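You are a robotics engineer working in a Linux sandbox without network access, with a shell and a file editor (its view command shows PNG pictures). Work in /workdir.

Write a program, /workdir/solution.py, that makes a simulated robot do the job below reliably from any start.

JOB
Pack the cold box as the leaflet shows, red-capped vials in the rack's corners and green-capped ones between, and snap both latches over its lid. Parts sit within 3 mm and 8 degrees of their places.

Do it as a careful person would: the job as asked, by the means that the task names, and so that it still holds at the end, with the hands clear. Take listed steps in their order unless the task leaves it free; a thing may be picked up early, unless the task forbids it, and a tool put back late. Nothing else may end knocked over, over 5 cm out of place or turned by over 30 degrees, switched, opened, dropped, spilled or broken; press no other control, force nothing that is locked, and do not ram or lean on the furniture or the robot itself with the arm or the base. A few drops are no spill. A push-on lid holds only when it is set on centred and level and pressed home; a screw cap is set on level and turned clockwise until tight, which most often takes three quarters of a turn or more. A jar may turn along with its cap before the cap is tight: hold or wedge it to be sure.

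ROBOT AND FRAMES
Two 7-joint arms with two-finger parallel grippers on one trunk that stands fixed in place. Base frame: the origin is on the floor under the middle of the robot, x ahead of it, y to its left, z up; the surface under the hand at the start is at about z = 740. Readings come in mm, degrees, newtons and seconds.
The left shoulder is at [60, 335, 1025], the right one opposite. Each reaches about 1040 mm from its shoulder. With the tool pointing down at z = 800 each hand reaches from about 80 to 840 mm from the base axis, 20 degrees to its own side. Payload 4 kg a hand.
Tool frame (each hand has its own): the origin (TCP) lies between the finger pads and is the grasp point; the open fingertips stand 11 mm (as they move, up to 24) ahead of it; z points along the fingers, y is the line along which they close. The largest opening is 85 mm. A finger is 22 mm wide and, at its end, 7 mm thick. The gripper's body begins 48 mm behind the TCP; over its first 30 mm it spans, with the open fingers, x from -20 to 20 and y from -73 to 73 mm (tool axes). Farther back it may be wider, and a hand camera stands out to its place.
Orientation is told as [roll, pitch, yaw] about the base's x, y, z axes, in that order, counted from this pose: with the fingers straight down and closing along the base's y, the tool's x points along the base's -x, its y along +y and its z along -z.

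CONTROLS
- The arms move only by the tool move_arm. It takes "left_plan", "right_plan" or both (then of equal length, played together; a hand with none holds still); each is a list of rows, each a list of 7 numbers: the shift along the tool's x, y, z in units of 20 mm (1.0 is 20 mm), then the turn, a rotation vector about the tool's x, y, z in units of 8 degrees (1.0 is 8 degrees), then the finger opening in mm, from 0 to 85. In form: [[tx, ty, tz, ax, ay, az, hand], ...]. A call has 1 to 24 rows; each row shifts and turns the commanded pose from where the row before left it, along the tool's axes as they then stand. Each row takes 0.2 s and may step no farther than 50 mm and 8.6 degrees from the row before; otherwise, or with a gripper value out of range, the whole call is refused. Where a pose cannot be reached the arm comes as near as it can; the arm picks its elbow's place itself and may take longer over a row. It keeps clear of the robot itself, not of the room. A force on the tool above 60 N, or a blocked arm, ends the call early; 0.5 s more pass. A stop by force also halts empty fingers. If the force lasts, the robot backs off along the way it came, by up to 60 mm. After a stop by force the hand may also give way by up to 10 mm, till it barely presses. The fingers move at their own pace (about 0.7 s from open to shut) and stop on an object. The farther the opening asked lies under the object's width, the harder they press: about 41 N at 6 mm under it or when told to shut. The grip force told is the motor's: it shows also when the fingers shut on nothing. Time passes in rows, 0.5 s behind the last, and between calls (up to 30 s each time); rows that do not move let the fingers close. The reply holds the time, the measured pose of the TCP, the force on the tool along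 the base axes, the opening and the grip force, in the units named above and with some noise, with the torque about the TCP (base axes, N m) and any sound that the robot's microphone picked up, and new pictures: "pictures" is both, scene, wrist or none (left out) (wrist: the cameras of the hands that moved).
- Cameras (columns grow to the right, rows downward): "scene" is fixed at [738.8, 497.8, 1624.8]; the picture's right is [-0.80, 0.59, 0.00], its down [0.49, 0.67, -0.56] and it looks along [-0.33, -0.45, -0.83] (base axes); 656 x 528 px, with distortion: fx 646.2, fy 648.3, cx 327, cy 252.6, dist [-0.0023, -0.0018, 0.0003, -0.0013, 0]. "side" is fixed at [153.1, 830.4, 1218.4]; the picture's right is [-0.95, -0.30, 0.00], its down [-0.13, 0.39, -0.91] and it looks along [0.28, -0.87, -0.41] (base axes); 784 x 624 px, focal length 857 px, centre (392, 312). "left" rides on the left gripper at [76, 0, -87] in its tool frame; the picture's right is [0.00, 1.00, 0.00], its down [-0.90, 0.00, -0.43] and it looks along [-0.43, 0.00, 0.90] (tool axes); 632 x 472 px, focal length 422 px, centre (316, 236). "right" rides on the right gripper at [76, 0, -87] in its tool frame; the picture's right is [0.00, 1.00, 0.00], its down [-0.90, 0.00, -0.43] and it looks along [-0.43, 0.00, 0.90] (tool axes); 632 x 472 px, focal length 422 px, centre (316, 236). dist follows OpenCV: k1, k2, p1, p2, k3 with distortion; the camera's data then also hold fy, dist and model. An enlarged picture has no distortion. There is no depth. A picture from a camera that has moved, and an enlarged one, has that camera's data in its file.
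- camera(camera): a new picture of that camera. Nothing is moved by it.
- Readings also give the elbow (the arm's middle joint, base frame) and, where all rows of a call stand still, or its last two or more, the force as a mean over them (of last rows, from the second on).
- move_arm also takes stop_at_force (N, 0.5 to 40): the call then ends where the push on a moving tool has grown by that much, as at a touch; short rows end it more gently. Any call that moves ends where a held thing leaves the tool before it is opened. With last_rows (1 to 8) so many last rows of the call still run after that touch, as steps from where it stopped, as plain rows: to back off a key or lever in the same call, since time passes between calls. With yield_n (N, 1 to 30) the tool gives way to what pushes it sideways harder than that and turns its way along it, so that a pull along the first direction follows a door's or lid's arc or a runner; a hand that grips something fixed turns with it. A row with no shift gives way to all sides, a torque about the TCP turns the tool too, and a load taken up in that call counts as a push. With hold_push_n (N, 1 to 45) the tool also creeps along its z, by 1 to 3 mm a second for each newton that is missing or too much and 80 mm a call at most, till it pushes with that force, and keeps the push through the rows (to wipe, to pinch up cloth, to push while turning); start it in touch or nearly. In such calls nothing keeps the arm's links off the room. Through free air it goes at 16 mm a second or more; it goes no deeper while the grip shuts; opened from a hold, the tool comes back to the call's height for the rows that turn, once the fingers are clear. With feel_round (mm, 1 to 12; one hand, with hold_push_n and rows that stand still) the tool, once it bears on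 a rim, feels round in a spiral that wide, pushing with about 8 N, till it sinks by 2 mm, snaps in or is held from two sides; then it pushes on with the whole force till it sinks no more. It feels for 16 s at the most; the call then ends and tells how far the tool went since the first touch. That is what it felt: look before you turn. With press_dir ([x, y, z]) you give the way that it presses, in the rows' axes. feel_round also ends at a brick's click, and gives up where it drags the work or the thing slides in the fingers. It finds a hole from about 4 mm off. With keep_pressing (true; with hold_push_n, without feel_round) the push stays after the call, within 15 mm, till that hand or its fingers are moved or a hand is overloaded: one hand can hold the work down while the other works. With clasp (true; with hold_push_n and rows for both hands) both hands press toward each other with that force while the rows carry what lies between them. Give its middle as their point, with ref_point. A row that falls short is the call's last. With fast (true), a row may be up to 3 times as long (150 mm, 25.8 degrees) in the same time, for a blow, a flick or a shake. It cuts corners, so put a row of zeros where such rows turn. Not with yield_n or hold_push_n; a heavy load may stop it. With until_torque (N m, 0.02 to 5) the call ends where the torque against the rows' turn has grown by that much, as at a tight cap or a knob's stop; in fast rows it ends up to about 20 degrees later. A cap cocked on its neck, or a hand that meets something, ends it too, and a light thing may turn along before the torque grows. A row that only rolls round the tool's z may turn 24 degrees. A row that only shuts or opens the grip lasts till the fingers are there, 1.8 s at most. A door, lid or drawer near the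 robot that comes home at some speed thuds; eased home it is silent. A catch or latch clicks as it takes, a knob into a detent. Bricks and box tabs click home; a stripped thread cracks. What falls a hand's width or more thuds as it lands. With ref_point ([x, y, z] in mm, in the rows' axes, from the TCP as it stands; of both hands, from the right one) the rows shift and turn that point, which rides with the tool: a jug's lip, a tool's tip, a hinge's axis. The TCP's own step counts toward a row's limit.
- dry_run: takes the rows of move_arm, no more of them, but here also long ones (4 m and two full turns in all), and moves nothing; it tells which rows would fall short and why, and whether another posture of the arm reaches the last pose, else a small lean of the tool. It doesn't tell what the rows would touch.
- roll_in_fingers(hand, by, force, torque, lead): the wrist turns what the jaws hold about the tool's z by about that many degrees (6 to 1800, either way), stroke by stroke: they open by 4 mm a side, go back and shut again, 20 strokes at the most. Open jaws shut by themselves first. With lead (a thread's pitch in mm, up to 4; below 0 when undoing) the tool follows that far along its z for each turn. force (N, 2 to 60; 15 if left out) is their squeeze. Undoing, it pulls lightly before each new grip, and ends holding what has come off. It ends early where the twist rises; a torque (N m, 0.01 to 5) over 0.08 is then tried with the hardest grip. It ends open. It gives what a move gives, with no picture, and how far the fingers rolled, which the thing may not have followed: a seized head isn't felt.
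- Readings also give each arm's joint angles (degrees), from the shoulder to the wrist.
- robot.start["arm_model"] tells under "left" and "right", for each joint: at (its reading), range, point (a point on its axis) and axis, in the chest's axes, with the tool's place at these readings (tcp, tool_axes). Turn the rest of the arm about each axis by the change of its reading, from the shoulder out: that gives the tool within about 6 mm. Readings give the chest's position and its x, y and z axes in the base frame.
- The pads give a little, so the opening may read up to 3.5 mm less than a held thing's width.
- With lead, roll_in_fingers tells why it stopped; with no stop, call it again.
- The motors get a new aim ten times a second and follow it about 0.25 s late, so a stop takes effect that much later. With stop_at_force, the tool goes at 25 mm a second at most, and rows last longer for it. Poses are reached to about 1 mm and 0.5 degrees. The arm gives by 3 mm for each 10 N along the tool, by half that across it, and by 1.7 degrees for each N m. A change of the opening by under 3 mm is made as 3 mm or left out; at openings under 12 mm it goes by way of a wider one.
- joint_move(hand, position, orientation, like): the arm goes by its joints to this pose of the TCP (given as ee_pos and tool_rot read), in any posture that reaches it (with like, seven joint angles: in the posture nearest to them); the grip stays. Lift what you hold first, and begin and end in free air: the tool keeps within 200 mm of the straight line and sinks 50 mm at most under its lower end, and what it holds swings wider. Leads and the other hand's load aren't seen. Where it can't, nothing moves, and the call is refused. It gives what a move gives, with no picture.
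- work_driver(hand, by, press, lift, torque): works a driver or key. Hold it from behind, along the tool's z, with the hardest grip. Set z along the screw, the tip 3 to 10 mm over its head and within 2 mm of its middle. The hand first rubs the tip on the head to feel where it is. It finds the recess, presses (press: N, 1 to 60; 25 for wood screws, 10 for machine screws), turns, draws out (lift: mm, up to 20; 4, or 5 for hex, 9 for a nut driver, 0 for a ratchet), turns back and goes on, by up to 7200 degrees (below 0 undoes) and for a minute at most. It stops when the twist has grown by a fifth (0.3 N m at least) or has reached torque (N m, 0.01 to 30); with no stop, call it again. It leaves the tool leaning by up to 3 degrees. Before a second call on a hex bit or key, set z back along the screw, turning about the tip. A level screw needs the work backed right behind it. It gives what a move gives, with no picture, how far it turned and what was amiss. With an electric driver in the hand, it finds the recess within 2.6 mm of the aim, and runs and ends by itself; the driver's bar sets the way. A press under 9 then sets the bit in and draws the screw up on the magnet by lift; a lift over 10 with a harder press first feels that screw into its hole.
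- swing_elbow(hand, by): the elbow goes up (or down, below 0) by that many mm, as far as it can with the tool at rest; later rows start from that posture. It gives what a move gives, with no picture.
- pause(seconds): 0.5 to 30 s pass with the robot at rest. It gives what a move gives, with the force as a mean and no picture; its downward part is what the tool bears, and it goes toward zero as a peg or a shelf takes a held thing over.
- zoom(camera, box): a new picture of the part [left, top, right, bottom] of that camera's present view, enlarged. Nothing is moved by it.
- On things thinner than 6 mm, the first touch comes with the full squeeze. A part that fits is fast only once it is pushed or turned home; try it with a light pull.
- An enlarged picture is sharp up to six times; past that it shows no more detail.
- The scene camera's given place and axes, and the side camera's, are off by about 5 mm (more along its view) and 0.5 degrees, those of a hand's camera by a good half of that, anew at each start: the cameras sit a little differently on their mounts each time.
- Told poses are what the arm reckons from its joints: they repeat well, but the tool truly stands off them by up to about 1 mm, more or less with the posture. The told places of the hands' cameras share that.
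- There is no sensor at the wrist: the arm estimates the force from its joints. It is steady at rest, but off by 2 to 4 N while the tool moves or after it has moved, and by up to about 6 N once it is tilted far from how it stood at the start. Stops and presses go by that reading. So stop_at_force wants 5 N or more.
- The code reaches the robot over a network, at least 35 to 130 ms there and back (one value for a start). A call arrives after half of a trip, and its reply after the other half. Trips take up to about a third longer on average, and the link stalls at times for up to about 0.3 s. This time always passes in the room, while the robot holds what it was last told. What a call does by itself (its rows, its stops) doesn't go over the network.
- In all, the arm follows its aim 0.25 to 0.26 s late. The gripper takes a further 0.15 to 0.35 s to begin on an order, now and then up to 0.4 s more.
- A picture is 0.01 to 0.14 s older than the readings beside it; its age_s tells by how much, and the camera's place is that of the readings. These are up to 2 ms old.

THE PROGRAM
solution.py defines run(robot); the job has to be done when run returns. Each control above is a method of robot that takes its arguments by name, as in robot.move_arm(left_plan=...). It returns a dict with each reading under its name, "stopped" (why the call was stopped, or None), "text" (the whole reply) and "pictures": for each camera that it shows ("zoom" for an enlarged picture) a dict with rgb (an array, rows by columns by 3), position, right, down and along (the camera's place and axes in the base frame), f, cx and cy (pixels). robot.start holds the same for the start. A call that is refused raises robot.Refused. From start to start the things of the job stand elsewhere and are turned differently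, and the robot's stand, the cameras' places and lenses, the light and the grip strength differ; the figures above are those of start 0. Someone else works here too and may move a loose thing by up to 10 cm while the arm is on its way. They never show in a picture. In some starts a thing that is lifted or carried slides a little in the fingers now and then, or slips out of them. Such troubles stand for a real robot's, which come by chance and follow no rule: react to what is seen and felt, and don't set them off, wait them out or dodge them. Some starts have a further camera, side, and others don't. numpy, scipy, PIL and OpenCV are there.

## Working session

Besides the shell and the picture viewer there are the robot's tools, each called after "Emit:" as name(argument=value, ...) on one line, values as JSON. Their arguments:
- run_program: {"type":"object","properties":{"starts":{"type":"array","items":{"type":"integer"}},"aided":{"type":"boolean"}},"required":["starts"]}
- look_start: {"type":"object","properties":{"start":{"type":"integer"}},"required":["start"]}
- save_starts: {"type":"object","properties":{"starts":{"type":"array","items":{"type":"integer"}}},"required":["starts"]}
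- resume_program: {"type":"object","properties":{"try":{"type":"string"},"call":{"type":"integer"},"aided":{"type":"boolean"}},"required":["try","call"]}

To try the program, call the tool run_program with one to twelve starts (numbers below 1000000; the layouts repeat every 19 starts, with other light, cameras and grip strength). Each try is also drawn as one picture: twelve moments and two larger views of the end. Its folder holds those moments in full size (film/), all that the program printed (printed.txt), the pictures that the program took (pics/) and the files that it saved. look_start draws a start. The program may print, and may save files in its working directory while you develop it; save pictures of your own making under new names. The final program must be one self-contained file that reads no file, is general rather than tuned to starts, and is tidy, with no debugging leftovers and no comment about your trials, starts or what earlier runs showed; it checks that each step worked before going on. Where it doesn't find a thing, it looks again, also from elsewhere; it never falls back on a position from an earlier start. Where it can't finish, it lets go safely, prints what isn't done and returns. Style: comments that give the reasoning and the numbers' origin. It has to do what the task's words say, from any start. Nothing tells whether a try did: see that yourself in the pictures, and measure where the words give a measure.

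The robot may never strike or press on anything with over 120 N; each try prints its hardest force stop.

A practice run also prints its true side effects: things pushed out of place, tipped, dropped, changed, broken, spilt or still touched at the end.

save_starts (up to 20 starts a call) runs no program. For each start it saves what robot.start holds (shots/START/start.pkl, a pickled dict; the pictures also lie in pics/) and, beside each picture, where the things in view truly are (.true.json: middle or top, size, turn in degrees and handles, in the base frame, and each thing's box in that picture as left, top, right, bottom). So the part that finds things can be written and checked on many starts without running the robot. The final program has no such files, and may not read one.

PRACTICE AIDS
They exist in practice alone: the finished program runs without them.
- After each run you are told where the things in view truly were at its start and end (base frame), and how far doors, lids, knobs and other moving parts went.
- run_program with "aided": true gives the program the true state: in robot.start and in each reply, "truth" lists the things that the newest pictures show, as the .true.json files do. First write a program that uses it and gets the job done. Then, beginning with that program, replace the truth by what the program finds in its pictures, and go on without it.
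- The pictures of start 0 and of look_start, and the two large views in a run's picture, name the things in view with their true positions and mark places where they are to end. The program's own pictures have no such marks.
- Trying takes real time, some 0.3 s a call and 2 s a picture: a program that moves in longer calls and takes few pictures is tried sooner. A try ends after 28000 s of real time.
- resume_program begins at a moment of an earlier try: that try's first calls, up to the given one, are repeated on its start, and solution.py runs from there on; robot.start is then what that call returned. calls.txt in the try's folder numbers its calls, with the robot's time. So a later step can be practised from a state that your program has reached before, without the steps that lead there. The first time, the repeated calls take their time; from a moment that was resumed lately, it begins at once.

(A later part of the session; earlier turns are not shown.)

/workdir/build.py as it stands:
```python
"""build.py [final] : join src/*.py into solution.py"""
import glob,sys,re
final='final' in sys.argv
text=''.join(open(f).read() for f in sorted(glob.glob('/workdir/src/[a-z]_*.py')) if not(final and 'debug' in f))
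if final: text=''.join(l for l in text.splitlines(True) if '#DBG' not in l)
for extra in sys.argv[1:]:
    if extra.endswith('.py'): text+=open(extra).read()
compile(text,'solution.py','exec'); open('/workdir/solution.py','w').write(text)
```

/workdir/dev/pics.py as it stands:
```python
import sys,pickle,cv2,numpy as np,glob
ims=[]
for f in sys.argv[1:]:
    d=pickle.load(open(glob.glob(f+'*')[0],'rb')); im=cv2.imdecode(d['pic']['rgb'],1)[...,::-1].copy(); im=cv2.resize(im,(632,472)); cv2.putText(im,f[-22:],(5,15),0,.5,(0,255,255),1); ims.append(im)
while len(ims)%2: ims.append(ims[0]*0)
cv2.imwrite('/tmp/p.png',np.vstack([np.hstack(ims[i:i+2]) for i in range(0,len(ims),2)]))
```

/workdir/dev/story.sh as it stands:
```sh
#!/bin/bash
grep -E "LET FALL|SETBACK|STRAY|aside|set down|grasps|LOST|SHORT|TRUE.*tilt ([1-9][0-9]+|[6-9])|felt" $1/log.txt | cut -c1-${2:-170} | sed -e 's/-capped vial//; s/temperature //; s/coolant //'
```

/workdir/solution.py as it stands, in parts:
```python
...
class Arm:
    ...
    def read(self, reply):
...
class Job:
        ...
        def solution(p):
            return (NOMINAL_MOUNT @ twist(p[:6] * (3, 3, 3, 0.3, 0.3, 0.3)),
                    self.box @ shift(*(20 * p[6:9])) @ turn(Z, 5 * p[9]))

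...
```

Emit:
run_program(starts=[29,30,31,32,33,34,35,36,37,38,39,40])

```text
start 29: the program ran to its end; ended at 712 s after 447 calls; force stops 0; side effects: none; picture: runs/024_start29/film.png
truly, at the start (base frame, mm): blue cold box middle [622.0, 8.0, 805.0], turned -88.0 degrees; coolant pack middle [474.0, 343.0, 782.0], turned 2.0 degrees; coolant pack middle [476.0, 290.0, 782.0], turned 2.0 degrees; coolant pack middle [478.0, 238.0, 782.0], turned 2.0 degrees; coolant pack middle [479.0, 185.0, 782.0], turned 2.0 degrees; white vial rack middle [464.0, 3.0, 780.0], turned -88.0 degrees; red-capped vial middle [498.0, -81.0, 767.0], turned -138.0 degrees; green-capped vial middle [489.0, 79.0, 767.0], turned -47.0 degrees; red-capped vial middle [491.0, -141.0, 767.0], turned 8.0 degrees; green-capped vial middle [491.0, 134.0, 767.0], turned -98.0 degrees; green-capped vial middle [447.0, 87.0, 767.0], turned -58.0 degrees; red-capped vial middle [453.0, -82.0, 767.0], turned -58.0 degrees; green-capped vial middle [446.0, 132.0, 767.0], turned -18.0 degrees; red-capped vial middle [455.0, -127.0, 767.0], turned -18.0 degrees; grey inner cover middle [657.0, 321.0, 754.0], turned 20.0 degrees; yellow temperature logger middle [477.0, -283.0, 756.0], turned 174.0 degrees
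truly, at the end (base frame, mm): blue cold box middle [622.0, 8.0, 805.0], turned -88.0 degrees; coolant pack middle [623.0, -45.0, 798.0], turned 1.0 degrees; coolant pack middle [568.0, 6.0, 798.0], turned -88.0 degrees; coolant pack middle [676.0, 10.0, 798.0], turned 92.0 degrees; coolant pack middle [619.0, 62.0, 798.0], turned -178.0 degrees; white vial rack middle [621.0, 7.0, 796.0], turned -88.0 degrees; red-capped vial middle [646.0, 34.0, 787.0], turned -123.0 degrees; green-capped vial middle [646.0, 8.0, 787.0], turned -1.0 degrees; red-capped vial middle [597.0, -18.0, 787.0], turned -93.0 degrees; green-capped vial middle [621.0, 32.0, 787.0], turned 117.0 degrees; green-capped vial middle [597.0, 6.0, 787.0], turned -150.0 degrees; red-capped vial middle [595.0, 31.0, 787.0], turned -14.0 degrees; green-capped vial middle [622.0, -18.0, 787.0], turned -16.0 degrees; red-capped vial middle [647.0, -17.0, 787.0], turned -150.0 degrees; grey inner cover middle [622.0, 8.0, 841.0], turned 2.0 degrees; yellow temperature logger middle [623.0, 9.0, 847.0], turned 129.0 degrees

start 30: the program ran to its end; ended at 687 s after 442 calls; force stops 0; side effects: none; picture: runs/024_start30/film.png
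truly, at the start (base frame, mm): blue cold box middle [539.0, 24.0, 805.0], turned -93.0 degrees; coolant pack middle [421.0, 371.0, 782.0], turned -3.0 degrees; coolant pack middle [418.0, 318.0, 782.0], turned -3.0 degrees; coolant pack middle [415.0, 265.0, 782.0], turned -3.0 degrees; coolant pack middle [412.0, 213.0, 782.0], turned -3.0 degrees; white vial rack middle [381.0, 33.0, 780.0], turned -93.0 degrees; red-capped vial middle [408.0, -54.0, 767.0], turned -143.0 degrees; green-capped vial middle [417.0, 116.0, 767.0], turned -143.0 degrees; red-capped vial middle [405.0, -99.0, 767.0], turned -103.0 degrees; green-capped vial middle [419.0, 161.0, 767.0], turned -103.0 degrees; green-capped vial middle [372.0, 119.0, 767.0], turned -63.0 degrees; red-capped vial middle [363.0, -51.0, 767.0], turned -63.0 degrees; green-capped vial middle [374.0, 164.0, 767.0], turned -23.0 degrees; red-capped vial middle [340.0, -113.0, 767.0], turned 123.0 degrees; grey inner cover middle [587.0, 296.0, 754.0], turned 172.0 degrees; yellow temperature logger middle [362.0, -238.0, 756.0], turned 157.0 degrees
truly, at the end (base frame, mm): blue cold box middle [539.0, 24.0, 805.0], turned -93.0 degrees; coolant pack middle [536.0, -29.0, 798.0], turned -3.0 degrees; coolant pack middle [486.0, 26.0, 798.0], turned -93.0 degrees; coolant pack middle [592.0, 21.0, 798.0], turned 87.0 degrees; coolant pack middle [542.0, 78.0, 798.0], turned 177.0 degrees; white vial rack middle [538.0, 24.0, 796.0], turned -93.0 degrees; red-capped vial middle [564.0, 48.0, 787.0], turned -73.0 degrees; green-capped vial middle [563.0, 23.0, 787.0], turned -175.0 degrees; red-capped vial middle [514.0, 51.0, 787.0], turned -60.0 degrees; green-capped vial middle [540.0, 50.0, 787.0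], turned 28.0 degrees; green-capped vial middle [513.0, 25.0, 787.0], turned -156.0 degrees; red-capped vial middle [512.0, 1.0, 787.0], turned -111.0 degrees; green-capped vial middle [536.0, -1.0, 787.0], turned -29.0 degrees; red-capped vial middle [562.0, -2.0, 787.0], turned -16.0 degrees; grey inner cover middle [538.0, 24.0, 841.0], turned 177.0 degrees; yellow temperature logger middle [539.0, 25.0, 847.0], turned 157.0 degrees

start 31: the program ran to its end; ended at 708 s after 450 calls; force stops 0; side effects: none; picture: runs/024_start31/film.png
truly, at the start (base frame, mm): blue cold box middle [529.0, 83.0, 805.0], turned -88.0 degrees; coolant pack middle [378.0, 417.0, 782.0], turned 2.0 degrees; coolant pack middle [381.0, 364.0, 782.0], turned 2.0 degrees; coolant pack middle [383.0, 311.0, 782.0], turned 2.0 degrees; coolant pack middle [385.0, 258.0, 782.0], turned 2.0 degrees; white vial rack middle [371.0, 77.0, 780.0], turned -88.0 degrees; red-capped vial middle [406.0, -7.0, 767.0], turned -138.0 degrees; green-capped vial middle [399.0, 163.0, 767.0], turned -138.0 degrees; red-capped vial middle [408.0, -52.0, 767.0], turned -98.0 degrees; green-capped vial middle [397.0, 208.0, 767.0], turned -98.0 degrees; green-capped vial middle [341.0, 169.0, 767.0], turned 90.0 degrees; red-capped vial middle [361.0, -9.0, 767.0], turned -58.0 degrees; green-capped vial middle [352.0, 206.0, 767.0], turned -18.0 degrees; red-capped vial middle [363.0, -54.0, 767.0], turned -18.0 degrees; grey inner cover middle [582.0, 393.0, 754.0], turned -19.0 degrees; yellow temperature logger middle [375.0, -176.0, 756.0], turned 168.0 degrees
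truly, at the end (base frame, mm): blue cold box middle [529.0, 83.0, 805.0], turned -88.0 degrees; coolant pack middle [531.0, 29.0, 798.0], turned 2.0 degrees; coolant pack middle [475.0, 81.0, 798.0], turned -88.0 degrees; coolant pack middle [583.0, 86.0, 798.0], turned 93.0 degrees; coolant pack middle [527.0, 137.0, 798.0], turned -178.0 degrees; white vial rack middle [528.0, 83.0, 796.0], turned -87.0 degrees; red-capped vial middle [552.0, 109.0, 787.0], turned -76.0 degrees; green-capped vial middle [554.0, 84.0, 787.0], turned -78.0 degrees; red-capped vial middle [502.0, 108.0, 787.0], turned -79.0 degrees; green-capped vial middle [527.0, 109.0, 787.0], turned 118.0 degrees; green-capped vial middle [503.0, 82.0, 787.0], turned 3.0 degrees; red-capped vial middle [504.0, 58.0, 787.0], turned -102.0 degrees; green-capped vial middle [530.0, 59.0, 787.0], turned -16.0 degrees; red-capped vial middle [555.0, 60.0, 787.0], turned -149.0 degrees; grey inner cover middle [529.0, 83.0, 841.0], turned 2.0 degrees; yellow temperature logger middle [530.0, 83.0, 847.0], turned 168.0 degrees

start 32: the program ran to its end; ended at 726 s after 438 calls; force stops 0; side effects: none; picture: runs/024_start32/film.png
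truly, at the start (base frame, mm): blue cold box middle [482.0, -20.0, 805.0], turned -90.0 degrees; coolant pack middle [345.0, 320.0, 782.0], turned 0.0 degrees; coolant pack middle [345.0, 267.0, 782.0], turned 0.0 degrees; coolant pack middle [345.0, 214.0, 782.0], turned 0.0 degrees; coolant pack middle [345.0, 161.0, 782.0], turned 0.0 degrees; white vial rack middle [324.0, -20.0, 780.0], turned -90.0 degrees; red-capped vial middle [355.0, -105.0, 767.0], turned -140.0 degrees; green-capped vial middle [366.0, 54.0, 767.0], turned 131.0 degrees; red-capped vial middle [355.0, -150.0, 767.0], turned -100.0 degrees; green-capped vial middle [369.0, 120.0, 767.0], turned 106.0 degrees; green-capped vial middle [310.0, 65.0, 767.0], turned -60.0 degrees; red-capped vial middle [310.0, -105.0, 767.0], turned -60.0 degrees; green-capped vial middle [310.0, 110.0, 767.0], turned -20.0 degrees; red-capped vial middle [310.0, -150.0, 767.0], turned -20.0 degrees; grey inner cover middle [488.0, 259.0, 754.0], turned -28.0 degrees; yellow temperature logger middle [295.0, -216.0, 756.0], turned 43.0 degrees
truly, at the end (base frame, mm): blue cold box middle [482.0, -20.0, 805.0], turned -90.0 degrees; coolant pack middle [482.0, -73.0, 798.0], turned 0.0 degrees; coolant pack middle [428.0, -20.0, 798.0], turned -90.0 degrees; coolant pack middle [536.0, -20.0, 798.0], turned 90.0 degrees; coolant pack middle [482.0, 34.0, 798.0], turned 180.0 degrees; white vial rack middle [482.0, -20.0, 796.0], turned -90.0 degrees; red-capped vial middle [507.0, 5.0, 787.0], turned -79.0 degrees; green-capped vial middle [506.0, -20.0, 787.0], turned 116.0 degrees; red-capped vial middle [456.0, 5.0, 787.0], turned -87.0 degrees; green-capped vial middle [482.0, 5.0, 787.0], turned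 -75.0 degrees; green-capped vial middle [457.0, -21.0, 787.0], turned -152.0 degrees; red-capped vial middle [457.0, -45.0, 787.0], turned -107.0 degrees; green-capped vial middle [482.0, -45.0, 787.0], turned -21.0 degrees; red-capped vial middle [507.0, -46.0, 787.0], turned -156.0 degrees; grey inner cover middle [482.0, -20.0, 841.0], turned 0.0 degrees; yellow temperature logger middle [482.0, -20.0, 847.0], turned 43.0 degrees
Setback: the green-capped vial does not sit in its place

start 33: the program ran to its end; ended at 817 s after 476 calls; force stops 0; side effects: none; picture: runs/024_start33/film.png
truly, at the start (base frame, mm): blue cold box middle [432.0, 30.0, 805.0], turned -90.0 degrees; coolant pack middle [295.0, 370.0, 782.0], turned 0.0 degrees; coolant pack middle [295.0, 317.0, 782.0], turned 0.0 degrees; coolant pack middle [295.0, 264.0, 782.0], turned 0.0 degrees; coolant pack middle [295.0, 211.0, 782.0], turned 0.0 degrees; white vial rack middle [274.0, 30.0, 780.0], turned -90.0 degrees; red-capped vial middle [305.0, -55.0, 767.0], turned -140.0 degrees; green-capped vial middle [321.0, 104.0, 767.0], turned -145.0 degrees; red-capped vial middle [305.0, -100.0, 767.0], turned -100.0 degrees; green-capped vial middle [320.0, 178.0, 767.0], turned -148.0 degrees; green-capped vial middle [260.0, 115.0, 767.0], turned -60.0 degrees; red-capped vial middle [260.0, -55.0, 767.0], turned -60.0 degrees; green-capped vial middle [269.0, 172.0, 767.0], turned 116.0 degrees; red-capped vial middle [267.0, -117.0, 767.0], turned 18.0 degrees; grey inner cover middle [446.0, 368.0, 754.0], turned -166.0 degrees; yellow temperature logger middle [268.0, -230.0, 756.0], turned 145.0 degrees
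truly, at the end (base frame, mm): blue cold box middle [432.0, 30.0, 805.0], turned -90.0 degrees; coolant pack middle [432.0, -24.0, 798.0], turned 0.0 degrees; coolant pack middle [378.0, 30.0, 798.0], turned -90.0 degrees; coolant pack middle [486.0, 29.0, 798.0], turned 90.0 degrees; coolant pack middle [432.0, 83.0, 798.0], turned 180.0 degrees; white vial rack middle [431.0, 30.0, 796.0], turned -90.0 degrees; red-capped vial middle [456.0, 54.0, 787.0], turned -78.0 degrees; green-capped vial middle [456.0, 30.0, 787.0], turned -145.0 degrees; red-capped vial middle [406.0, 55.0, 787.0], turned 3.0 degrees; green-capped vial middle [406.0, 29.0, 787.0], turned -152.0 degrees; red-capped vial middle [406.0, 4.0, 787.0], turned -106.0 degrees; green-capped vial middle [431.0, 5.0, 787.0], turned -65.0 degrees; red-capped vial middle [455.0, 4.0, 787.0], turned 62.0 degrees; grey inner cover middle [433.0, 30.0, 841.0], turned -180.0 degrees; yellow temperature logger middle [432.0, 30.0, 847.0], turned 153.0 degrees; white cold box lid middle [432.0, 30.0, 880.0], turned -90.0 degrees

start 34: the program ran to its end; ended at 748 s after 464 calls; force stops 0; side effects: none; picture: runs/024_start34/film.png
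truly, at the start (base frame, mm): blue cold box middle [527.0, -75.0, 805.0], turned -89.0 degrees; coolant pack middle [382.0, 262.0, 782.0], turned 1.0 degrees; coolant pack middle [383.0, 209.0, 782.0], turned 1.0 degrees; coolant pack middle [385.0, 156.0, 782.0], turned 1.0 degrees; coolant pack middle [386.0, 103.0, 782.0], turned 1.0 degrees; white vial rack middle [369.0, -78.0, 780.0], turned -89.0 degrees; red-capped vial middle [402.0, -163.0, 767.0], turned -139.0 degrees; green-capped vial middle [398.0, 7.0, 767.0], turned -139.0 degrees; red-capped vial middle [403.0, -208.0, 767.0], turned -99.0 degrees; green-capped vial middle [415.0, 53.0, 767.0], turned -33.0 degrees; green-capped vial middle [353.0, 6.0, 767.0], turned -59.0 degrees; red-capped vial middle [360.0, -145.0, 767.0], turned 27.0 degrees; green-capped vial middle [352.0, 51.0, 767.0], turned -19.0 degrees; red-capped vial middle [358.0, -209.0, 767.0], turned -19.0 degrees; grey inner cover middle [558.0, 152.0, 754.0], turned 33.0 degrees; yellow temperature logger middle [344.0, -273.0, 756.0], turned 2.0 degrees
truly, at the end (base frame, mm): blue cold box middle [527.0, -75.0, 805.0], turned -89.0 degrees; coolant pack middle [529.0, -128.0, 798.0], turned 1.0 degrees; coolant pack middle [474.0, -76.0, 798.0], turned -88.0 degrees; coolant pack middle [581.0, -73.0, 798.0], turned 91.0 degrees; coolant pack middle [526.0, -21.0, 798.0], turned -179.0 degrees; white vial rack middle [528.0, -74.0, 796.0], turned -88.0 degrees; red-capped vial middle [552.0, -48.0, 787.0], turned -146.0 degrees; green-capped vial middle [553.0, -73.0, 787.0], turned -96.0 degrees; red-capped vial middle [503.0, -100.0, 787.0], turned 146.0 degrees; green-capped vial middle [527.0, -49.0, 787.0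], turned 150.0 degrees; green-capped vial middle [503.0, -75.0, 787.0], turned -150.0 degrees; red-capped vial middle [502.0, -50.0, 787.0], turned 73.0 degrees; green-capped vial middle [528.0, -99.0, 787.0], turned -18.0 degrees; red-capped vial middle [553.0, -99.0, 787.0], turned -152.0 degrees; grey inner cover middle [528.0, -75.0, 841.0], turned 1.0 degrees; yellow temperature logger middle [528.0, -74.0, 847.0], turned 2.0 degrees

start 35: the program ran to its end; ended at 1685 s after 774 calls; force stops 0; side effects: none; picture: runs/024_start35/film.png
truly, at the start (base frame, mm): blue cold box middle [533.0, 4.0, 805.0], turned -91.0 degrees; coolant pack middle [402.0, 346.0, 782.0], turned -1.0 degrees; coolant pack middle [401.0, 293.0, 782.0], turned -1.0 degrees; coolant pack middle [400.0, 240.0, 782.0], turned -1.0 degrees; coolant pack middle [399.0, 187.0, 782.0], turned -1.0 degrees; white vial rack middle [375.0, 7.0, 780.0], turned -91.0 degrees; red-capped vial middle [405.0, -79.0, 767.0], turned -141.0 degrees; green-capped vial middle [397.0, 87.0, 767.0], turned 172.0 degrees; red-capped vial middle [404.0, -124.0, 767.0], turned -101.0 degrees; green-capped vial middle [408.0, 136.0, 767.0], turned -101.0 degrees; green-capped vial middle [363.0, 92.0, 767.0], turned -61.0 degrees; red-capped vial middle [360.0, -78.0, 767.0], turned -61.0 degrees; green-capped vial middle [363.0, 137.0, 767.0], turned -21.0 degrees; red-capped vial middle [359.0, -123.0, 767.0], turned -21.0 degrees; grey inner cover middle [575.0, 260.0, 754.0], turned 112.0 degrees; yellow temperature logger middle [341.0, -226.0, 756.0], turned 123.0 degrees
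truly, at the end (base frame, mm): blue cold box middle [534.0, 5.0, 805.0], turned -91.0 degrees; coolant pack middle [532.0, -49.0, 798.0], turned -1.0 degrees; coolant pack middle [480.0, 6.0, 798.0], turned -91.0 degrees; coolant pack middle [587.0, 4.0, 798.0], turned 89.0 degrees; coolant pack middle [535.0, 59.0, 798.0], turned 179.0 degrees; white vial rack middle [535.0, 6.0, 796.0], turned -91.0 degrees; red-capped vial middle [509.0, -19.0, 787.0], turned 159.0 degrees; green-capped vial middle [560.0, 6.0, 787.0], turned -171.0 degrees; red-capped vial middle [561.0, 31.0, 787.0], turned -162.0 degrees; green-capped vial middle [535.0, 31.0, 787.0], turned 78.0 degrees; green-capped vial middle [510.0, 6.0, 787.0], turned -152.0 degrees; red-capped vial middle [511.0, 32.0, 787.0], turned -19.0 degrees; green-capped vial middle [534.0, -19.0, 787.0], turned -24.0 degrees; red-capped vial middle [559.0, -20.0, 787.0], turned -164.0 degrees; grey inner cover middle [534.0, 6.0, 841.0], turned 89.0 degrees; yellow temperature logger middle [534.0, 6.0, 847.0], turned 124.0 degrees
Setback: the red-capped vial left the fingers
Setback: the red-capped vial did not go in

start 36: the program ran to its end; ended at 729 s after 455 calls; force stops 0; side effects: none; picture: runs/024_start36/film.png
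truly, at the start (base frame, mm): blue cold box middle [428.0, -109.0, 805.0], turned -88.0 degrees; coolant pack middle [280.0, 226.0, 782.0], turned 2.0 degrees; coolant pack middle [282.0, 173.0, 782.0], turned 2.0 degrees; coolant pack middle [284.0, 120.0, 782.0], turned 2.0 degrees; coolant pack middle [285.0, 67.0, 782.0], turned 2.0 degrees; white vial rack middle [270.0, -114.0, 780.0], turned -88.0 degrees; red-capped vial middle [320.0, -200.0, 767.0], turned 92.0 degrees; green-capped vial middle [298.0, -28.0, 767.0], turned -138.0 degrees; red-capped vial middle [306.0, -243.0, 767.0], turned -98.0 degrees; green-capped vial middle [309.0, 5.0, 767.0], turned 92.0 degrees; green-capped vial middle [254.0, -30.0, 767.0], turned -58.0 degrees; red-capped vial middle [259.0, -200.0, 767.0], turned -58.0 degrees; green-capped vial middle [252.0, 15.0, 767.0], turned -18.0 degrees; red-capped vial middle [261.0, -245.0, 767.0], turned -18.0 degrees; grey inner cover middle [422.0, 206.0, 754.0], turned 26.0 degrees; yellow temperature logger middle [308.0, -397.0, 756.0], turned 135.0 degrees
truly, at the end (base frame, mm): blue cold box middle [428.0, -109.0, 805.0], turned -88.0 degrees; coolant pack middle [430.0, -163.0, 798.0], turned -178.0 degrees; coolant pack middle [375.0, -111.0, 798.0], turned -88.0 degrees; coolant pack middle [482.0, -107.0, 798.0], turned 91.0 degrees; coolant pack middle [426.0, -55.0, 798.0], turned -178.0 degrees; white vial rack middle [428.0, -109.0, 796.0], turned -88.0 degrees; red-capped vial middle [451.0, -83.0, 787.0], turned 172.0 degrees; green-capped vial middle [453.0, -108.0, 787.0], turned -167.0 degrees; red-capped vial middle [401.0, -86.0, 787.0], turned -82.0 degrees; green-capped vial middle [426.0, -84.0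, 787.0], turned -84.0 degrees; green-capped vial middle [403.0, -111.0, 787.0], turned -149.0 degrees; red-capped vial middle [404.0, -135.0, 787.0], turned -104.0 degrees; green-capped vial middle [429.0, -134.0, 787.0], turned -16.0 degrees; red-capped vial middle [454.0, -134.0, 787.0], turned 31.0 degrees; grey inner cover middle [428.0, -109.0, 841.0], turned 2.0 degrees; yellow temperature logger middle [428.0, -109.0, 847.0], turned -165.0 degrees

start 37: the program ran to its end; ended at 754 s after 477 calls; force stops 0; side effects: none; picture: runs/024_start37/film.png
truly, at the start (base frame, mm): blue cold box middle [531.0, -86.0, 805.0], turned -90.0 degrees; coolant pack middle [395.0, 255.0, 782.0], turned 0.0 degrees; coolant pack middle [395.0, 202.0, 782.0], turned 0.0 degrees; coolant pack middle [395.0, 149.0, 782.0], turned 0.0 degrees; coolant pack middle [395.0, 96.0, 782.0], turned 0.0 degrees; white vial rack middle [373.0, -85.0, 780.0], turned -90.0 degrees; red-capped vial middle [403.0, -170.0, 767.0], turned -140.0 degrees; green-capped vial middle [404.0, 0.0, 767.0], turned -140.0 degrees; red-capped vial middle [403.0, -215.0, 767.0], turned -100.0 degrees; green-capped vial middle [404.0, 45.0, 767.0], turned -100.0 degrees; green-capped vial middle [359.0, 0.0, 767.0], turned -60.0 degrees; red-capped vial middle [343.0, -158.0, 767.0], turned -109.0 degrees; green-capped vial middle [343.0, 55.0, 767.0], turned -102.0 degrees; red-capped vial middle [358.0, -215.0, 767.0], turned -20.0 degrees; grey inner cover middle [573.0, 115.0, 754.0], turned -28.0 degrees; yellow temperature logger middle [346.0, -342.0, 756.0], turned 15.0 degrees
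truly, at the end (base frame, mm): blue cold box middle [531.0, -86.0, 805.0], turned -90.0 degrees; coolant pack middle [532.0, -140.0, 798.0], turned -1.0 degrees; coolant pack middle [477.0, -85.0, 798.0], turned -90.0 degrees; coolant pack middle [585.0, -86.0, 798.0], turned 90.0 degrees; coolant pack middle [531.0, -31.0, 798.0], turned 180.0 degrees; white vial rack middle [531.0, -86.0, 796.0], turned -89.0 degrees; red-capped vial middle [556.0, -61.0, 787.0], turned -171.0 degrees; green-capped vial middle [557.0, -85.0, 787.0], turned -99.0 degrees; red-capped vial middle [505.0, -60.0, 787.0], turned -88.0 degrees; green-capped vial middle [531.0, -61.0, 787.0], turned 81.0 degrees; green-capped vial middle [507.0, -86.0, 787.0], turned -151.0 degrees; red-capped vial middle [506.0, -111.0, 787.0], turned -154.0 degrees; green-capped vial middle [531.0, -111.0, 787.0], turned -98.0 degrees; red-capped vial middle [556.0, -111.0, 787.0], turned -157.0 degrees; grey inner cover middle [532.0, -85.0, 841.0], turned 0.0 degrees; yellow temperature logger middle [532.0, -85.0, 847.0], turned 14.0 degrees
Setback: the lid left the fingers

start 38: the program ran to its end; ended at 714 s after 441 calls; force stops 0; side effects: none; picture: runs/024_start38/film.png
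truly, at the start (base frame, mm): blue cold box middle [525.0, 16.0, 805.0], turned -89.0 degrees; coolant pack middle [385.0, 355.0, 782.0], turned 1.0 degrees; coolant pack middle [385.0, 302.0, 782.0], turned 1.0 degrees; coolant pack middle [386.0, 249.0, 782.0], turned 1.0 degrees; coolant pack middle [386.0, 196.0, 782.0], turned 1.0 degrees; white vial rack middle [367.0, 15.0, 780.0], turned -89.0 degrees; red-capped vial middle [402.0, -59.0, 767.0], turned -27.0 degrees; green-capped vial middle [397.0, 100.0, 767.0], turned -139.0 degrees; red-capped vial middle [417.0, -123.0, 767.0], turned -167.0 degrees; green-capped vial middle [397.0, 145.0, 767.0], turned -99.0 degrees; green-capped vial middle [352.0, 100.0, 767.0], turned -59.0 degrees; red-capped vial middle [354.0, -70.0, 767.0], turned -59.0 degrees; green-capped vial middle [364.0, 158.0, 767.0], turned 104.0 degrees; red-capped vial middle [370.0, -117.0, 767.0], turned 44.0 degrees; grey inner cover middle [511.0, 210.0, 754.0], turned 94.0 degrees; yellow temperature logger middle [350.0, -269.0, 756.0], turned 99.0 degrees
truly, at the end (base frame, mm): blue cold box middle [525.0, 16.0, 805.0], turned -89.0 degrees; coolant pack middle [526.0, -37.0, 798.0], turned 1.0 degrees; coolant pack middle [472.0, 16.0, 798.0], turned -89.0 degrees; coolant pack middle [579.0, 18.0, 798.0], turned 90.0 degrees; coolant pack middle [525.0, 70.0, 798.0], turned -179.0 degrees; white vial rack middle [526.0, 16.0, 796.0], turned -89.0 degrees; red-capped vial middle [550.0, 42.0, 787.0], turned -39.0 degrees; green-capped vial middle [551.0, 17.0, 787.0], turned -97.0 degrees; red-capped vial middle [500.0, 41.0, 787.0], turned -123.0 degrees; green-capped vial middle [525.0, 41.0, 787.0], turned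 21.0 degrees; green-capped vial middle [501.0, 16.0, 787.0], turned -150.0 degrees; red-capped vial middle [501.0, -10.0, 787.0], turned -105.0 degrees; green-capped vial middle [526.0, -9.0, 787.0], turned 102.0 degrees; red-capped vial middle [551.0, -9.0, 787.0], turned -90.0 degrees; grey inner cover middle [525.0, 17.0, 841.0], turned 91.0 degrees; yellow temperature logger middle [526.0, 17.0, 847.0], turned 54.0 degrees

start 39: the program ran to its end; ended at 716 s after 441 calls; force stops 0; side effects: none; picture: runs/024_start39/film.png
truly, at the start (base frame, mm): blue cold box middle [432.0, -42.0, 805.0], turned -87.0 degrees; coolant pack middle [278.0, 291.0, 782.0], turned 3.0 degrees; coolant pack middle [281.0, 238.0, 782.0], turned 3.0 degrees; coolant pack middle [283.0, 185.0, 782.0], turned 3.0 degrees; coolant pack middle [286.0, 132.0, 782.0], turned 3.0 degrees; white vial rack middle [275.0, -50.0, 780.0], turned -87.0 degrees; red-capped vial middle [310.0, -133.0, 767.0], turned -137.0 degrees; green-capped vial middle [301.0, 36.0, 767.0], turned -137.0 degrees; red-capped vial middle [328.0, -190.0, 767.0], turned -5.0 degrees; green-capped vial middle [317.0, 76.0, 767.0], turned 140.0 degrees; green-capped vial middle [256.0, 34.0, 767.0], turned -57.0 degrees; red-capped vial middle [265.0, -136.0, 767.0], turned -57.0 degrees; green-capped vial middle [261.0, 73.0, 767.0], turned -171.0 degrees; red-capped vial middle [268.0, -181.0, 767.0], turned -17.0 degrees; grey inner cover middle [492.0, 268.0, 754.0], turned -173.0 degrees; yellow temperature logger middle [306.0, -348.0, 756.0], turned 14.0 degrees
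truly, at the end (base frame, mm): blue cold box middle [432.0, -42.0, 805.0], turned -87.0 degrees; coolant pack middle [436.0, -96.0, 798.0], turned -177.0 degrees; coolant pack middle [378.0, -45.0, 798.0], turned 93.0 degrees; coolant pack middle [486.0, -39.0, 798.0], turned 93.0 degrees; coolant pack middle [430.0, 12.0, 798.0], turned -177.0 degrees; white vial rack middle [433.0, -41.0, 796.0], turned -87.0 degrees; red-capped vial middle [456.0, -15.0, 787.0], turned -89.0 degrees; green-capped vial middle [457.0, -39.0, 787.0], turned -165.0 degrees; red-capped vial middle [406.0, -17.0, 787.0], turned 41.0 degrees; green-capped vial middle [431.0, -16.0, 787.0], turned -40.0 degrees; green-capped vial middle [407.0, -42.0, 787.0], turned -145.0 degrees; red-capped vial middle [408.0, -68.0, 787.0], turned -98.0 degrees; green-capped vial middle [434.0, -66.0, 787.0], turned -168.0 degrees; red-capped vial middle [459.0, -65.0, 787.0], turned 31.0 degrees; grey inner cover middle [433.0, -41.0, 841.0], turned -177.0 degrees; yellow temperature logger middle [433.0, -40.0, 847.0], turned -31.0 degrees

start 40: the program ran to its end; ended at 706 s after 454 calls; force stops 0; side effects: none; picture: runs/024_start40/film.png
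truly, at the start (base frame, mm): blue cold box middle [475.0, -70.0, 805.0], turned -90.0 degrees; coolant pack middle [338.0, 269.0, 782.0], turned 0.0 degrees; coolant pack middle [338.0, 216.0, 782.0], turned 0.0 degrees; coolant pack middle [338.0, 163.0, 782.0], turned 0.0 degrees; coolant pack middle [338.0, 110.0, 782.0], turned 0.0 degrees; white vial rack middle [317.0, -71.0, 780.0], turned -90.0 degrees; red-capped vial middle [348.0, -155.0, 767.0], turned -140.0 degrees; green-capped vial middle [348.0, 15.0, 767.0], turned -140.0 degrees; red-capped vial middle [349.0, -200.0, 767.0], turned -100.0 degrees; green-capped vial middle [348.0, 60.0, 767.0], turned -100.0 degrees; green-capped vial middle [303.0, 14.0, 767.0], turned -60.0 degrees; red-capped vial middle [303.0, -156.0, 767.0], turned -60.0 degrees; green-capped vial middle [303.0, 59.0, 767.0], turned -20.0 degrees; red-capped vial middle [298.0, -220.0, 767.0], turned 65.0 degrees; grey inner cover middle [491.0, 231.0, 754.0], turned 65.0 degrees; yellow temperature logger middle [309.0, -385.0, 756.0], turned -44.0 degrees
truly, at the end (base frame, mm): blue cold box middle [475.0, -70.0, 805.0], turned -90.0 degrees; coolant pack middle [475.0, -124.0, 798.0], turned 0.0 degrees; coolant pack middle [422.0, -71.0, 798.0], turned -90.0 degrees; coolant pack middle [529.0, -70.0, 798.0], turned 90.0 degrees; coolant pack middle [476.0, -17.0, 798.0], turned 180.0 degrees; white vial rack middle [474.0, -70.0, 796.0], turned -90.0 degrees; red-capped vial middle [499.0, -45.0, 787.0], turned -79.0 degrees; green-capped vial middle [500.0, -70.0, 787.0], turned -98.0 degrees; red-capped vial middle [449.0, -46.0, 787.0], turned -54.0 degrees; green-capped vial middle [474.0, -46.0, 787.0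], turned 35.0 degrees; green-capped vial middle [449.0, -70.0, 787.0], turned -152.0 degrees; red-capped vial middle [450.0, -95.0, 787.0], turned -107.0 degrees; green-capped vial middle [475.0, -96.0, 787.0], turned -21.0 degrees; red-capped vial middle [500.0, -95.0, 787.0], turned 109.0 degrees; grey inner cover middle [475.0, -70.0, 841.0], turned 90.0 degrees; yellow temperature logger middle [476.0, -69.0, 847.0], turned -89.0 degrees
```

```bash
cd /workdir; for d in runs/024_*; do echo $d $(grep -c "latch .*click" $d/log.txt) $(grep -c " placed " $d/log.txt) $(grep -c STRAY $d/log.txt) $(grep -c felt $d/log.txt) $(grep -c SLID $d/log.txt) $(grep -c "_blocked" <(ls $d)); done; dev/story.sh runs/024_start35 170 | head -40; dev/story.sh runs/024_start33 170; dev/story.sh runs/024_start32 170; ls runs/024_start33 | grep placed | tr '\n' ' '
```

```text
runs/024_start29 2 16 0 0 9 0
runs/024_start30 2 16 0 0 7 0
runs/024_start31 2 16 0 0 8 0
runs/024_start32 2 16 1 0 9 0
runs/024_start33 2 16 1 0 9 0
runs/024_start34 2 16 0 0 9 0
runs/024_start35 2 16 10 2 14 4
runs/024_start36 2 16 0 0 9 0
runs/024_start37 2 16 0 0 5 0
runs/024_start38 2 16 0 0 5 0
runs/024_start39 2 16 0 0 8 0
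runs/024_start40 2 16 0 0 8 0
[165 283s] SETBACK the red left the fingers [491.9 -16.3 938.1] [-41.7 -22.  190.5]
[185 318s] STRAY red left [-24.5 -27.5  41.7] 88
[185 318s] grasps 7 w16 r-1.6 m0 -16.8| w16 r-1.6 m0 -17.9| w16 r-1.7 m0 -18.1| w15 r-1.9 m0 -19.1| w16 r-1.7 m0 -19.2|
[186 318s] aside red w 16 open 22 up [ 0.5 -0.9  0. ] lean 13 to [-170.   -45.2    8. ] 6
[199 376s] STRAY red right [-24.8 -27.6  42.4] 91
[199 376s] grasps 6 w16 r-1.4 m0 -15.2| w16 r-1.5 m0 -15.8| w16 r-1.6 m0 -16.7| w16 r-1.9 m0 -19.3| w16 r-1.8 m0 -19.3|
[200 376s] aside red w 16 open 19 up [ 0.5 -0.9  0. ] lean 19 to [-156.9  -27.6    8. ] 7
[213 433s] STRAY red left [-24.3 -27.2  41.9] 92
[213 433s] grasps 7 w16 r-1.5 m0 -16.1| w16 r-1.6 m0 -16.4| w16 r-1.5 m0 -16.4| w15 r-1.7 m0 -19.0| w16 r-1.8 m0 -19.7|
[214 433s] aside red w 16 open 19 up [ 0.5 -0.9  0. ] lean 14 to [-166.9   17.6    8. ] 2
[230 494s] STRAY red right [-24.1 -26.1  43.2] 90
[230 494s] grasps 6 w16 r-0.7 m0 -10.9| w16 r-0.9 m0 -11.9| w16 r-1.6 m0 -16.7| w16 r-1.6 m0 -16.9| w16 r-1.7 m0 -17.7|
[231 494s] aside red w 16 open 20 up [0.5 0.9 0. ] lean 21 to [-152.4  -23.1    8. ] 9
[249 554s] STRAY red left [-23.  -25.5  41.9] 92
[249 554s] grasps 12 w16 r-1.1 m0 -12.8| w16 r-1.1 m0 -14.6| w16 r-1.3 m0 -14.6| w16 r-1.3 m0 -14.8| w16 r-1.4 m0 -14.9|
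[250 554s] aside red w 16 open 20 up [0.5 0.9 0. ] lean 20 to [-170.   -35.2    8. ] 10
[270 615s] STRAY red right [-23.  -24.   43.3] 91
[270 615s] grasps 10 w16 r-0.3 m0 -8.6| w16 r-0.5 m0 -9.1| w16 r-0.5 m0 -9.1| w16 r-0.6 m0 -9.6| w16 r-0.5 m0 -9.7|
[271 615s] aside red w 16 open 23 up [0.5 0.9 0. ] lean 23 to [-136.9  -17.6    8. ] 11
[356 784s] felt [ 3.4 -0.4 -0.7] [-1.1  0.   8.3] ["right joints allow a turn about the tool's z of: [210.0, -190.0]", 'the right tool went since the first touch: [3.0, -
[364 812s] felt [-1.4 -0.2 -5.7] [1.  0.3 2.2] ["right joints allow a turn about the tool's z of: [210.0, -190.0]", 'the right tool went since the first touch: [-1.4, -0.
[366 815s] SETBACK the red did not go in [516.7 -10.9 938.9] [-17.2 -16.2 189.3]
[370 826s] set down [ 0.6 -0.2 -1.   0.2 -0.3  0.4] [ 2.5 -1.4  1.5]
[393 865s] STRAY red right [-173.2 -141.2    7.9] 91
[393 865s] grasps 36 w16 r3.6 m8 10.1| w15 r3.4 m8 9.6| w15 r3.3 m8 8.9| w16 r3.7 m8 8.3| w16 r4.0 m8 8.0|
[394 865s] aside red w 16 open 32 up [0. 0. 1.] lean 41 to [-170. -120.    0.] 49
[405 927s] STRAY red right [-173.1 -141.2    8.3] 89
[405 927s] grasps 36 w16 r3.9 m8 10.4| w16 r3.9 m8 10.4| w16 r3.8 m8 10.3| w16 r3.9 m8 10.3| w16 r3.9 m8 10.2|
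[406 927s] aside red w 16 open 28 up [0. 0. 1.] lean 40 to [-130. -200.    0.] 49
[431 995s] set down [ 0.2  0.2  0.3  0.  -0.1  0.1] [ 1.7 -1.9  2.7]
[475 1158s] STRAY red left [ -4.3 -11.   42.8] 91
[475 1158s] grasps 36 w38 r2.3 m0 2.3| w38 r2.4 m0 2.3| w38 r2.4 m0 2.2| w38 r2.4 m0 2.2| w38 r2.2 m0 2.2|
[476 1158s] aside red w 38 open 43 up [-0.5  0.9  0. ] lean 11 to [-136.9  -97.6    8. ] 6
[492 1218s] set down [ 0.2  0.9 -0.5  0.4  0.2 -0. ] [-0.8  0.3  4.6]
[502 1238s] STRAY red right [-153.  -87.    8.] 90
[502 1238s] grasps 36 w16 r3.6 m8 10.0| w16 r3.6 m8 9.9| w15 r3.6 m8 9.8| w15 r3.6 m8 9.7| w15 r3.5 m8 9.6|
[503 1238s] aside red w 16 open 23 up [0. 0. 1.] lean 40 to [-150. -120.    0.] 50
[518 1301s] set down [ 0.1  0.4 -0.6 -0.  -0.2  0.5] [-0.6 -2.4  0.3]
[381 624s] STRAY logger right [-164.5 -259.8    8.2] 2
[381 624s] grasps 6 w46 r4.0 m8 12.9| w46 r4.1 m8 12.9| w46 r4.1 m8 12.9| w46 r4.1 m8 12.9| w46 r4.6 m8 12.9|
[382 624s] aside logger w 46 open 55 up [0. 0. 1.] lean 3 to [-150. -190.    0.] 5
[397 667s] set down [ 0.1 -0.2  0.6  0.1  0.1 -0.2] [ 0.6 -0.8  4.9]
[295 467s] SETBACK the green does not sit in its place [481.9   2.2 909.8] [ -0.   21.8 162.8]
[317 509s] STRAY green left [-0.3 24.7 39. ] 1
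v017_placed.pkl v022_placed.pkl v027_placed.pkl v032_placed.pkl v037_placed.pkl v043_placed.pkl v049_placed.pkl v055_placed.pkl v061_placed.pkl v067_placed.pkl v073_placed.pkl v079_placed.pkl v085_placed.pkl v090_placed.pkl v104_placed.pkl v109_placed.pkl 
```

```bash
cd /workdir; python3 dev/pics.py runs/024_start33/v085 runs/024_start33/v086 runs/024_start33/v104 runs/024_start32/$(ls runs/024_start32 | grep placed | sed -n 11p); grep -B3 -A1 "does not sit" runs/024_start32/log.txt | cut -c1-160; sed -n '/\[36[0-9] 5/,/aside/p' runs/024_start33/log.txt | cut -c1-170 | head -20; grep -h " placed " runs/024_*/log.txt | awk -F'] \\[' '{split($NF,a,","); print a[1]}' | sort -n | head -12 | tr '\n' ' '
```

```text
[291 461s] settled 4 [0.1 0.  0.5] [-0.  0. -0.]
[292 463s] lowered [ 0.3 -0.4  4.3  0.  -0.1 -0. ] [-0.9  0.1  0.7]
[295 467s] placed [-0.1 -0.3 -0.   0.   0.   0. ] [0.28, 10.0, 36.0, 0.6]
[295 467s] SETBACK the green-capped vial does not sit in its place [481.9   2.2 909.8] [ -0.   21.8 162.8]
[299 476s] box refit [0.13, -0.48, 0.03, 0.03] [1.0, 96.0, 96.0, 0.12]
[361 589s] pick 0 [446.6 367.7 747.7] 14.0 [0.85, 144.0, 169.0, 0.06]
[361 589s] settled 0 [-0.4  0.2 -0.6] [-0.2  0.   0.2]
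[362 591s] closed 53.1 54 [-1.9  2.6 -0.8]
[363 592s] grasped [ 0.  -0.2  0.   0.  -0.  -0. ] [0.83, 130.0, 156.0, 0.06]
[367 599s] load 0.69 156 53.1
[370 603s] settled 2 [-0.5 -0.   0.2] [-0.  -0.3  0.3]
[371 605s] lowered [ 1.1  0.3  0.5 -0.3 -0.   0.3] [-2.3  0.3 -0.5]
[374 609s] placed [1.2 0.2 0.3 0.  0.  0.2] [0.99, 133.0, 134.0, 0.12]
[381 624s] fallen temperature logger q0.80/211/t2 q0.79/209/t2 q0.79/208/t2 q0.78/206/t3
[381 624s] STRAY temperature logger right [-164.5 -259.8    8.2] 2
[381 624s] grasps 6 w46 r4.0 m8 12.9| w46 r4.1 m8 12.9| w46 r4.1 m8 12.9| w46 r4.1 m8 12.9| w46 r4.6 m8 12.9|
[381 624s] berths 1230 44.0
[382 624s] dry every row is in reach
[382 624s] aside temperature logger w 46 open 55 up [0. 0. 1.] lean 3 to [-150. -190.    0.] 5
0.28 0.47 0.5 0.5 0.53 0.61 0.61 0.61 0.61 0.63 0.64 0.67 
```

View /tmp/p.png

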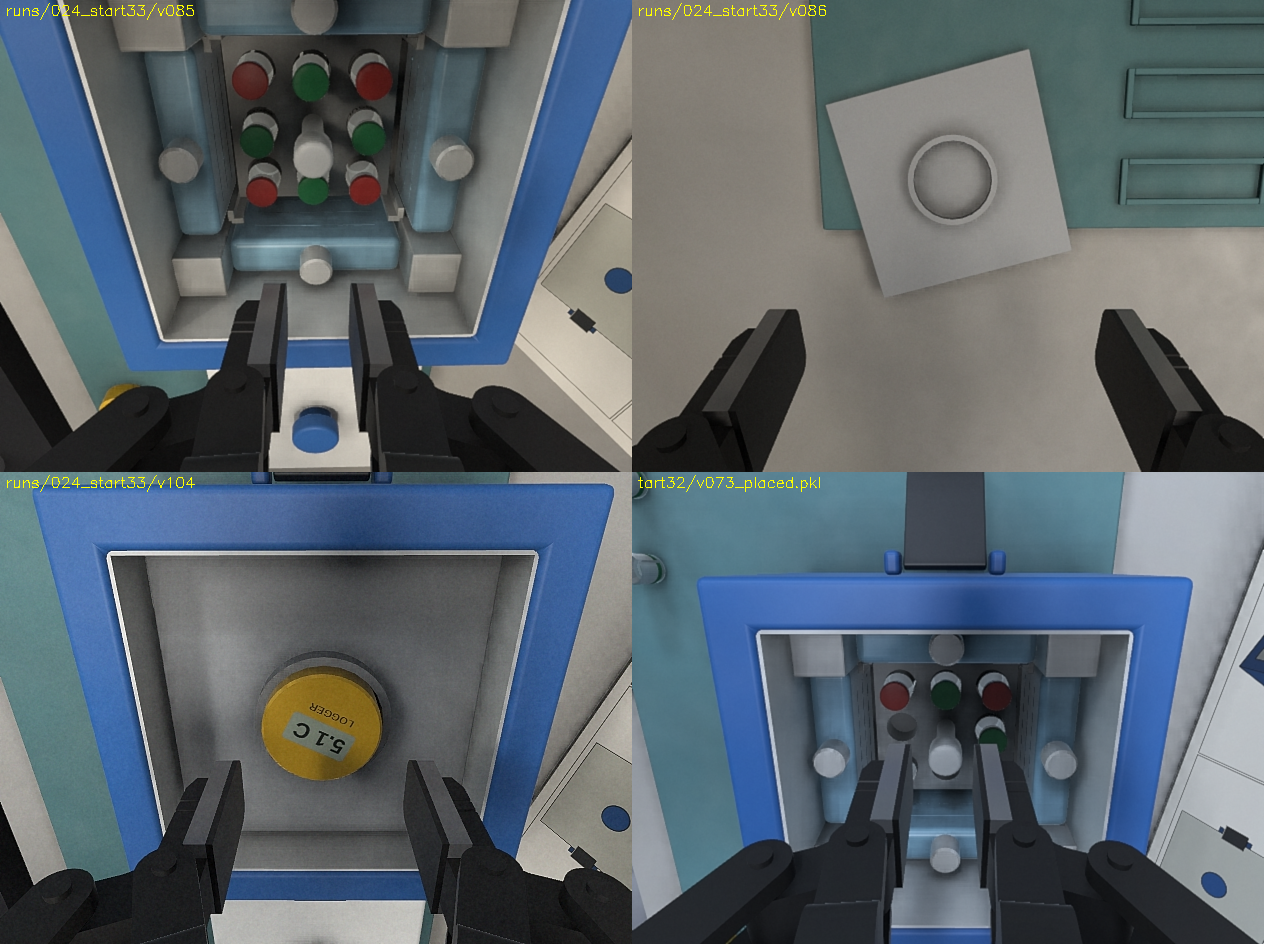

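```bash
cd /workdir; python3 build.py final; wc -l solution.py; grep -nE "DBG|\.keep|\.force|open\(|pickle|imwrite" solution.py; awk 'length>120 {print FILENAME": "FNR": "length}' solution.py | wc -l; grep -nE '^.{121,}$' src/[a-f]*.py | grep -v DBG | cut -c1-190; cat > /tmp/unused.py <<'E'
import ast,collections
t=ast.parse(open('/workdir/solution.py').read())
loads=collections.Counter(n.id for n in ast.walk(t) if isinstance(n,ast.Name) and isinstance(n.ctx,ast.Load))
attrs=collections.Counter(n.attr for n in ast.walk(t) if isinstance(n,ast.Attribute) and isinstance(n.ctx,ast.Load))
for n in ast.walk(t):
    if isinstance(n,(ast.FunctionDef,ast.ClassDef)) and not loads[n.name] and not attrs[n.name] and not n.name.startswith('__'): print('unused def',n.name)
    if isinstance(n,ast.Attribute) and isinstance(n.ctx,ast.Store) and not attrs[n.attr]: print('unused attr',n.attr)
    if isinstance(n,ast.FunctionDef):
        L={m.id for m in ast.walk(n) if isinstance(m,ast.Name) and isinstance(m.ctx,ast.Load)}
        for v in {m.id for m in ast.walk(n) if isinstance(m,ast.Name) and isinstance(m.ctx,ast.Store)}|{a.arg for a in n.args.args}:
            if v not in L and v not in('_','self'): print('unused var',n.name,v)
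for n in t.body:
    if isinstance(n,ast.Assign):
        for m in ast.walk(n):
            if isinstance(m,ast.Name) and isinstance(m.ctx,ast.Store) and not loads[m.id]: print('unused global',m.id)
E
python3 /tmp/unused.py
```

```text
1676 solution.py
16
src/b_parts.py:190:    return [block(box, (front, 530), (-260, 260), (0, top)) for front, top in ((130, 30), (165, 80), (200, 130), (235, 250))
src/d_fallen.py:74:    lying = np.array([righting(up) for up, _ in rests])[RANDOM.integers(len(rests), size=count) * (RANDOM.random(count) < 0.6)]
src/d_fallen.py:167:                       *(gap(opened[:, fingers] + Z * rise, kind.blocks(pose, 0)).min(1) for rise in (0, 6, 14, 28))], 0)
src/d_fallen.py:182:    return [Grasp(mark, world, pinch.width + (widest - pinch.width) * row[8], pinch.width, inv(local), ups[merit.argmax()])
src/d_fallen.py:207:    return lambda points: map_coordinates(room, np.moveaxis(apply(inv(box), points)[..., :2] - corner, -1, 0) / cell, order=0)
src/e_arm.py:157:        self.move(*[pose for pose, before in zip(goals, [self.pose] + goals) if pose is goal or norm(pose - before) > 0.01],
src/e_arm.py:167:        self.read(self.robot.joint_move(hand=self.name, position=goal[:3, 3].tolist(), orientation=angles.tolist(), like=joints))
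src/f_job.py:47:    packs = [Place(PACK, left, None, turn(Z, yaw) @ shift(SLOT, 0, FLOOR), slot, 0, Hold(8, 4)) for yaw in (90, 0, 180, 270)]
src/f_job.py:112:        goal = shift(np.clip(self.box[0, 3] - 70, 380, 520), self.box[1, 3] + 330 * arm.side, 1060) @ hand(90 * arm.side)
src/f_job.py:146:        views = [self.look_at(arm, point, 290, arm.heading(shift(*point)) + arm.side * (yaw + np.array([0, -30, 30])), (3, -8, 15))
src/f_job.py:183:            for yaw, lean, distance, aside in ((90, 12, 270, 45), (10, -12, 240, 0), (90, 0, 235, -45), (180, 15, 235, 0)):
src/f_job.py:252:            seen[kind] = [f.pose for f in detect(view, kind, self.box[2, 3], middle, span, blocks)][:wanted] if wanted else []
src/f_job.py:491:        way = next(d for d in range(0, 200, 4) if abs(side) < 83 or gap(body + d * away, open_latches(arm.box, 0)).min() > 7)
src/f_job.py:502:            view = arm.look_closer(view, apply(arm.load, [(x, y, z) for x in (-18, 18) for y in (-18, 18) for z in (-4, 40)]))
src/f_job.py:513:            found = fit(kind, pads @ shift(x) @ turn(Y, tip) @ inv(pads) @ arm.load, [view], leeway, (8, 4, 2), **options)
src/f_job.py:514:            if found.quality > 0.6 and found.quality * found.seen > best.quality * best.seen * (1.25 if best is still else 1):
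unused def run
```

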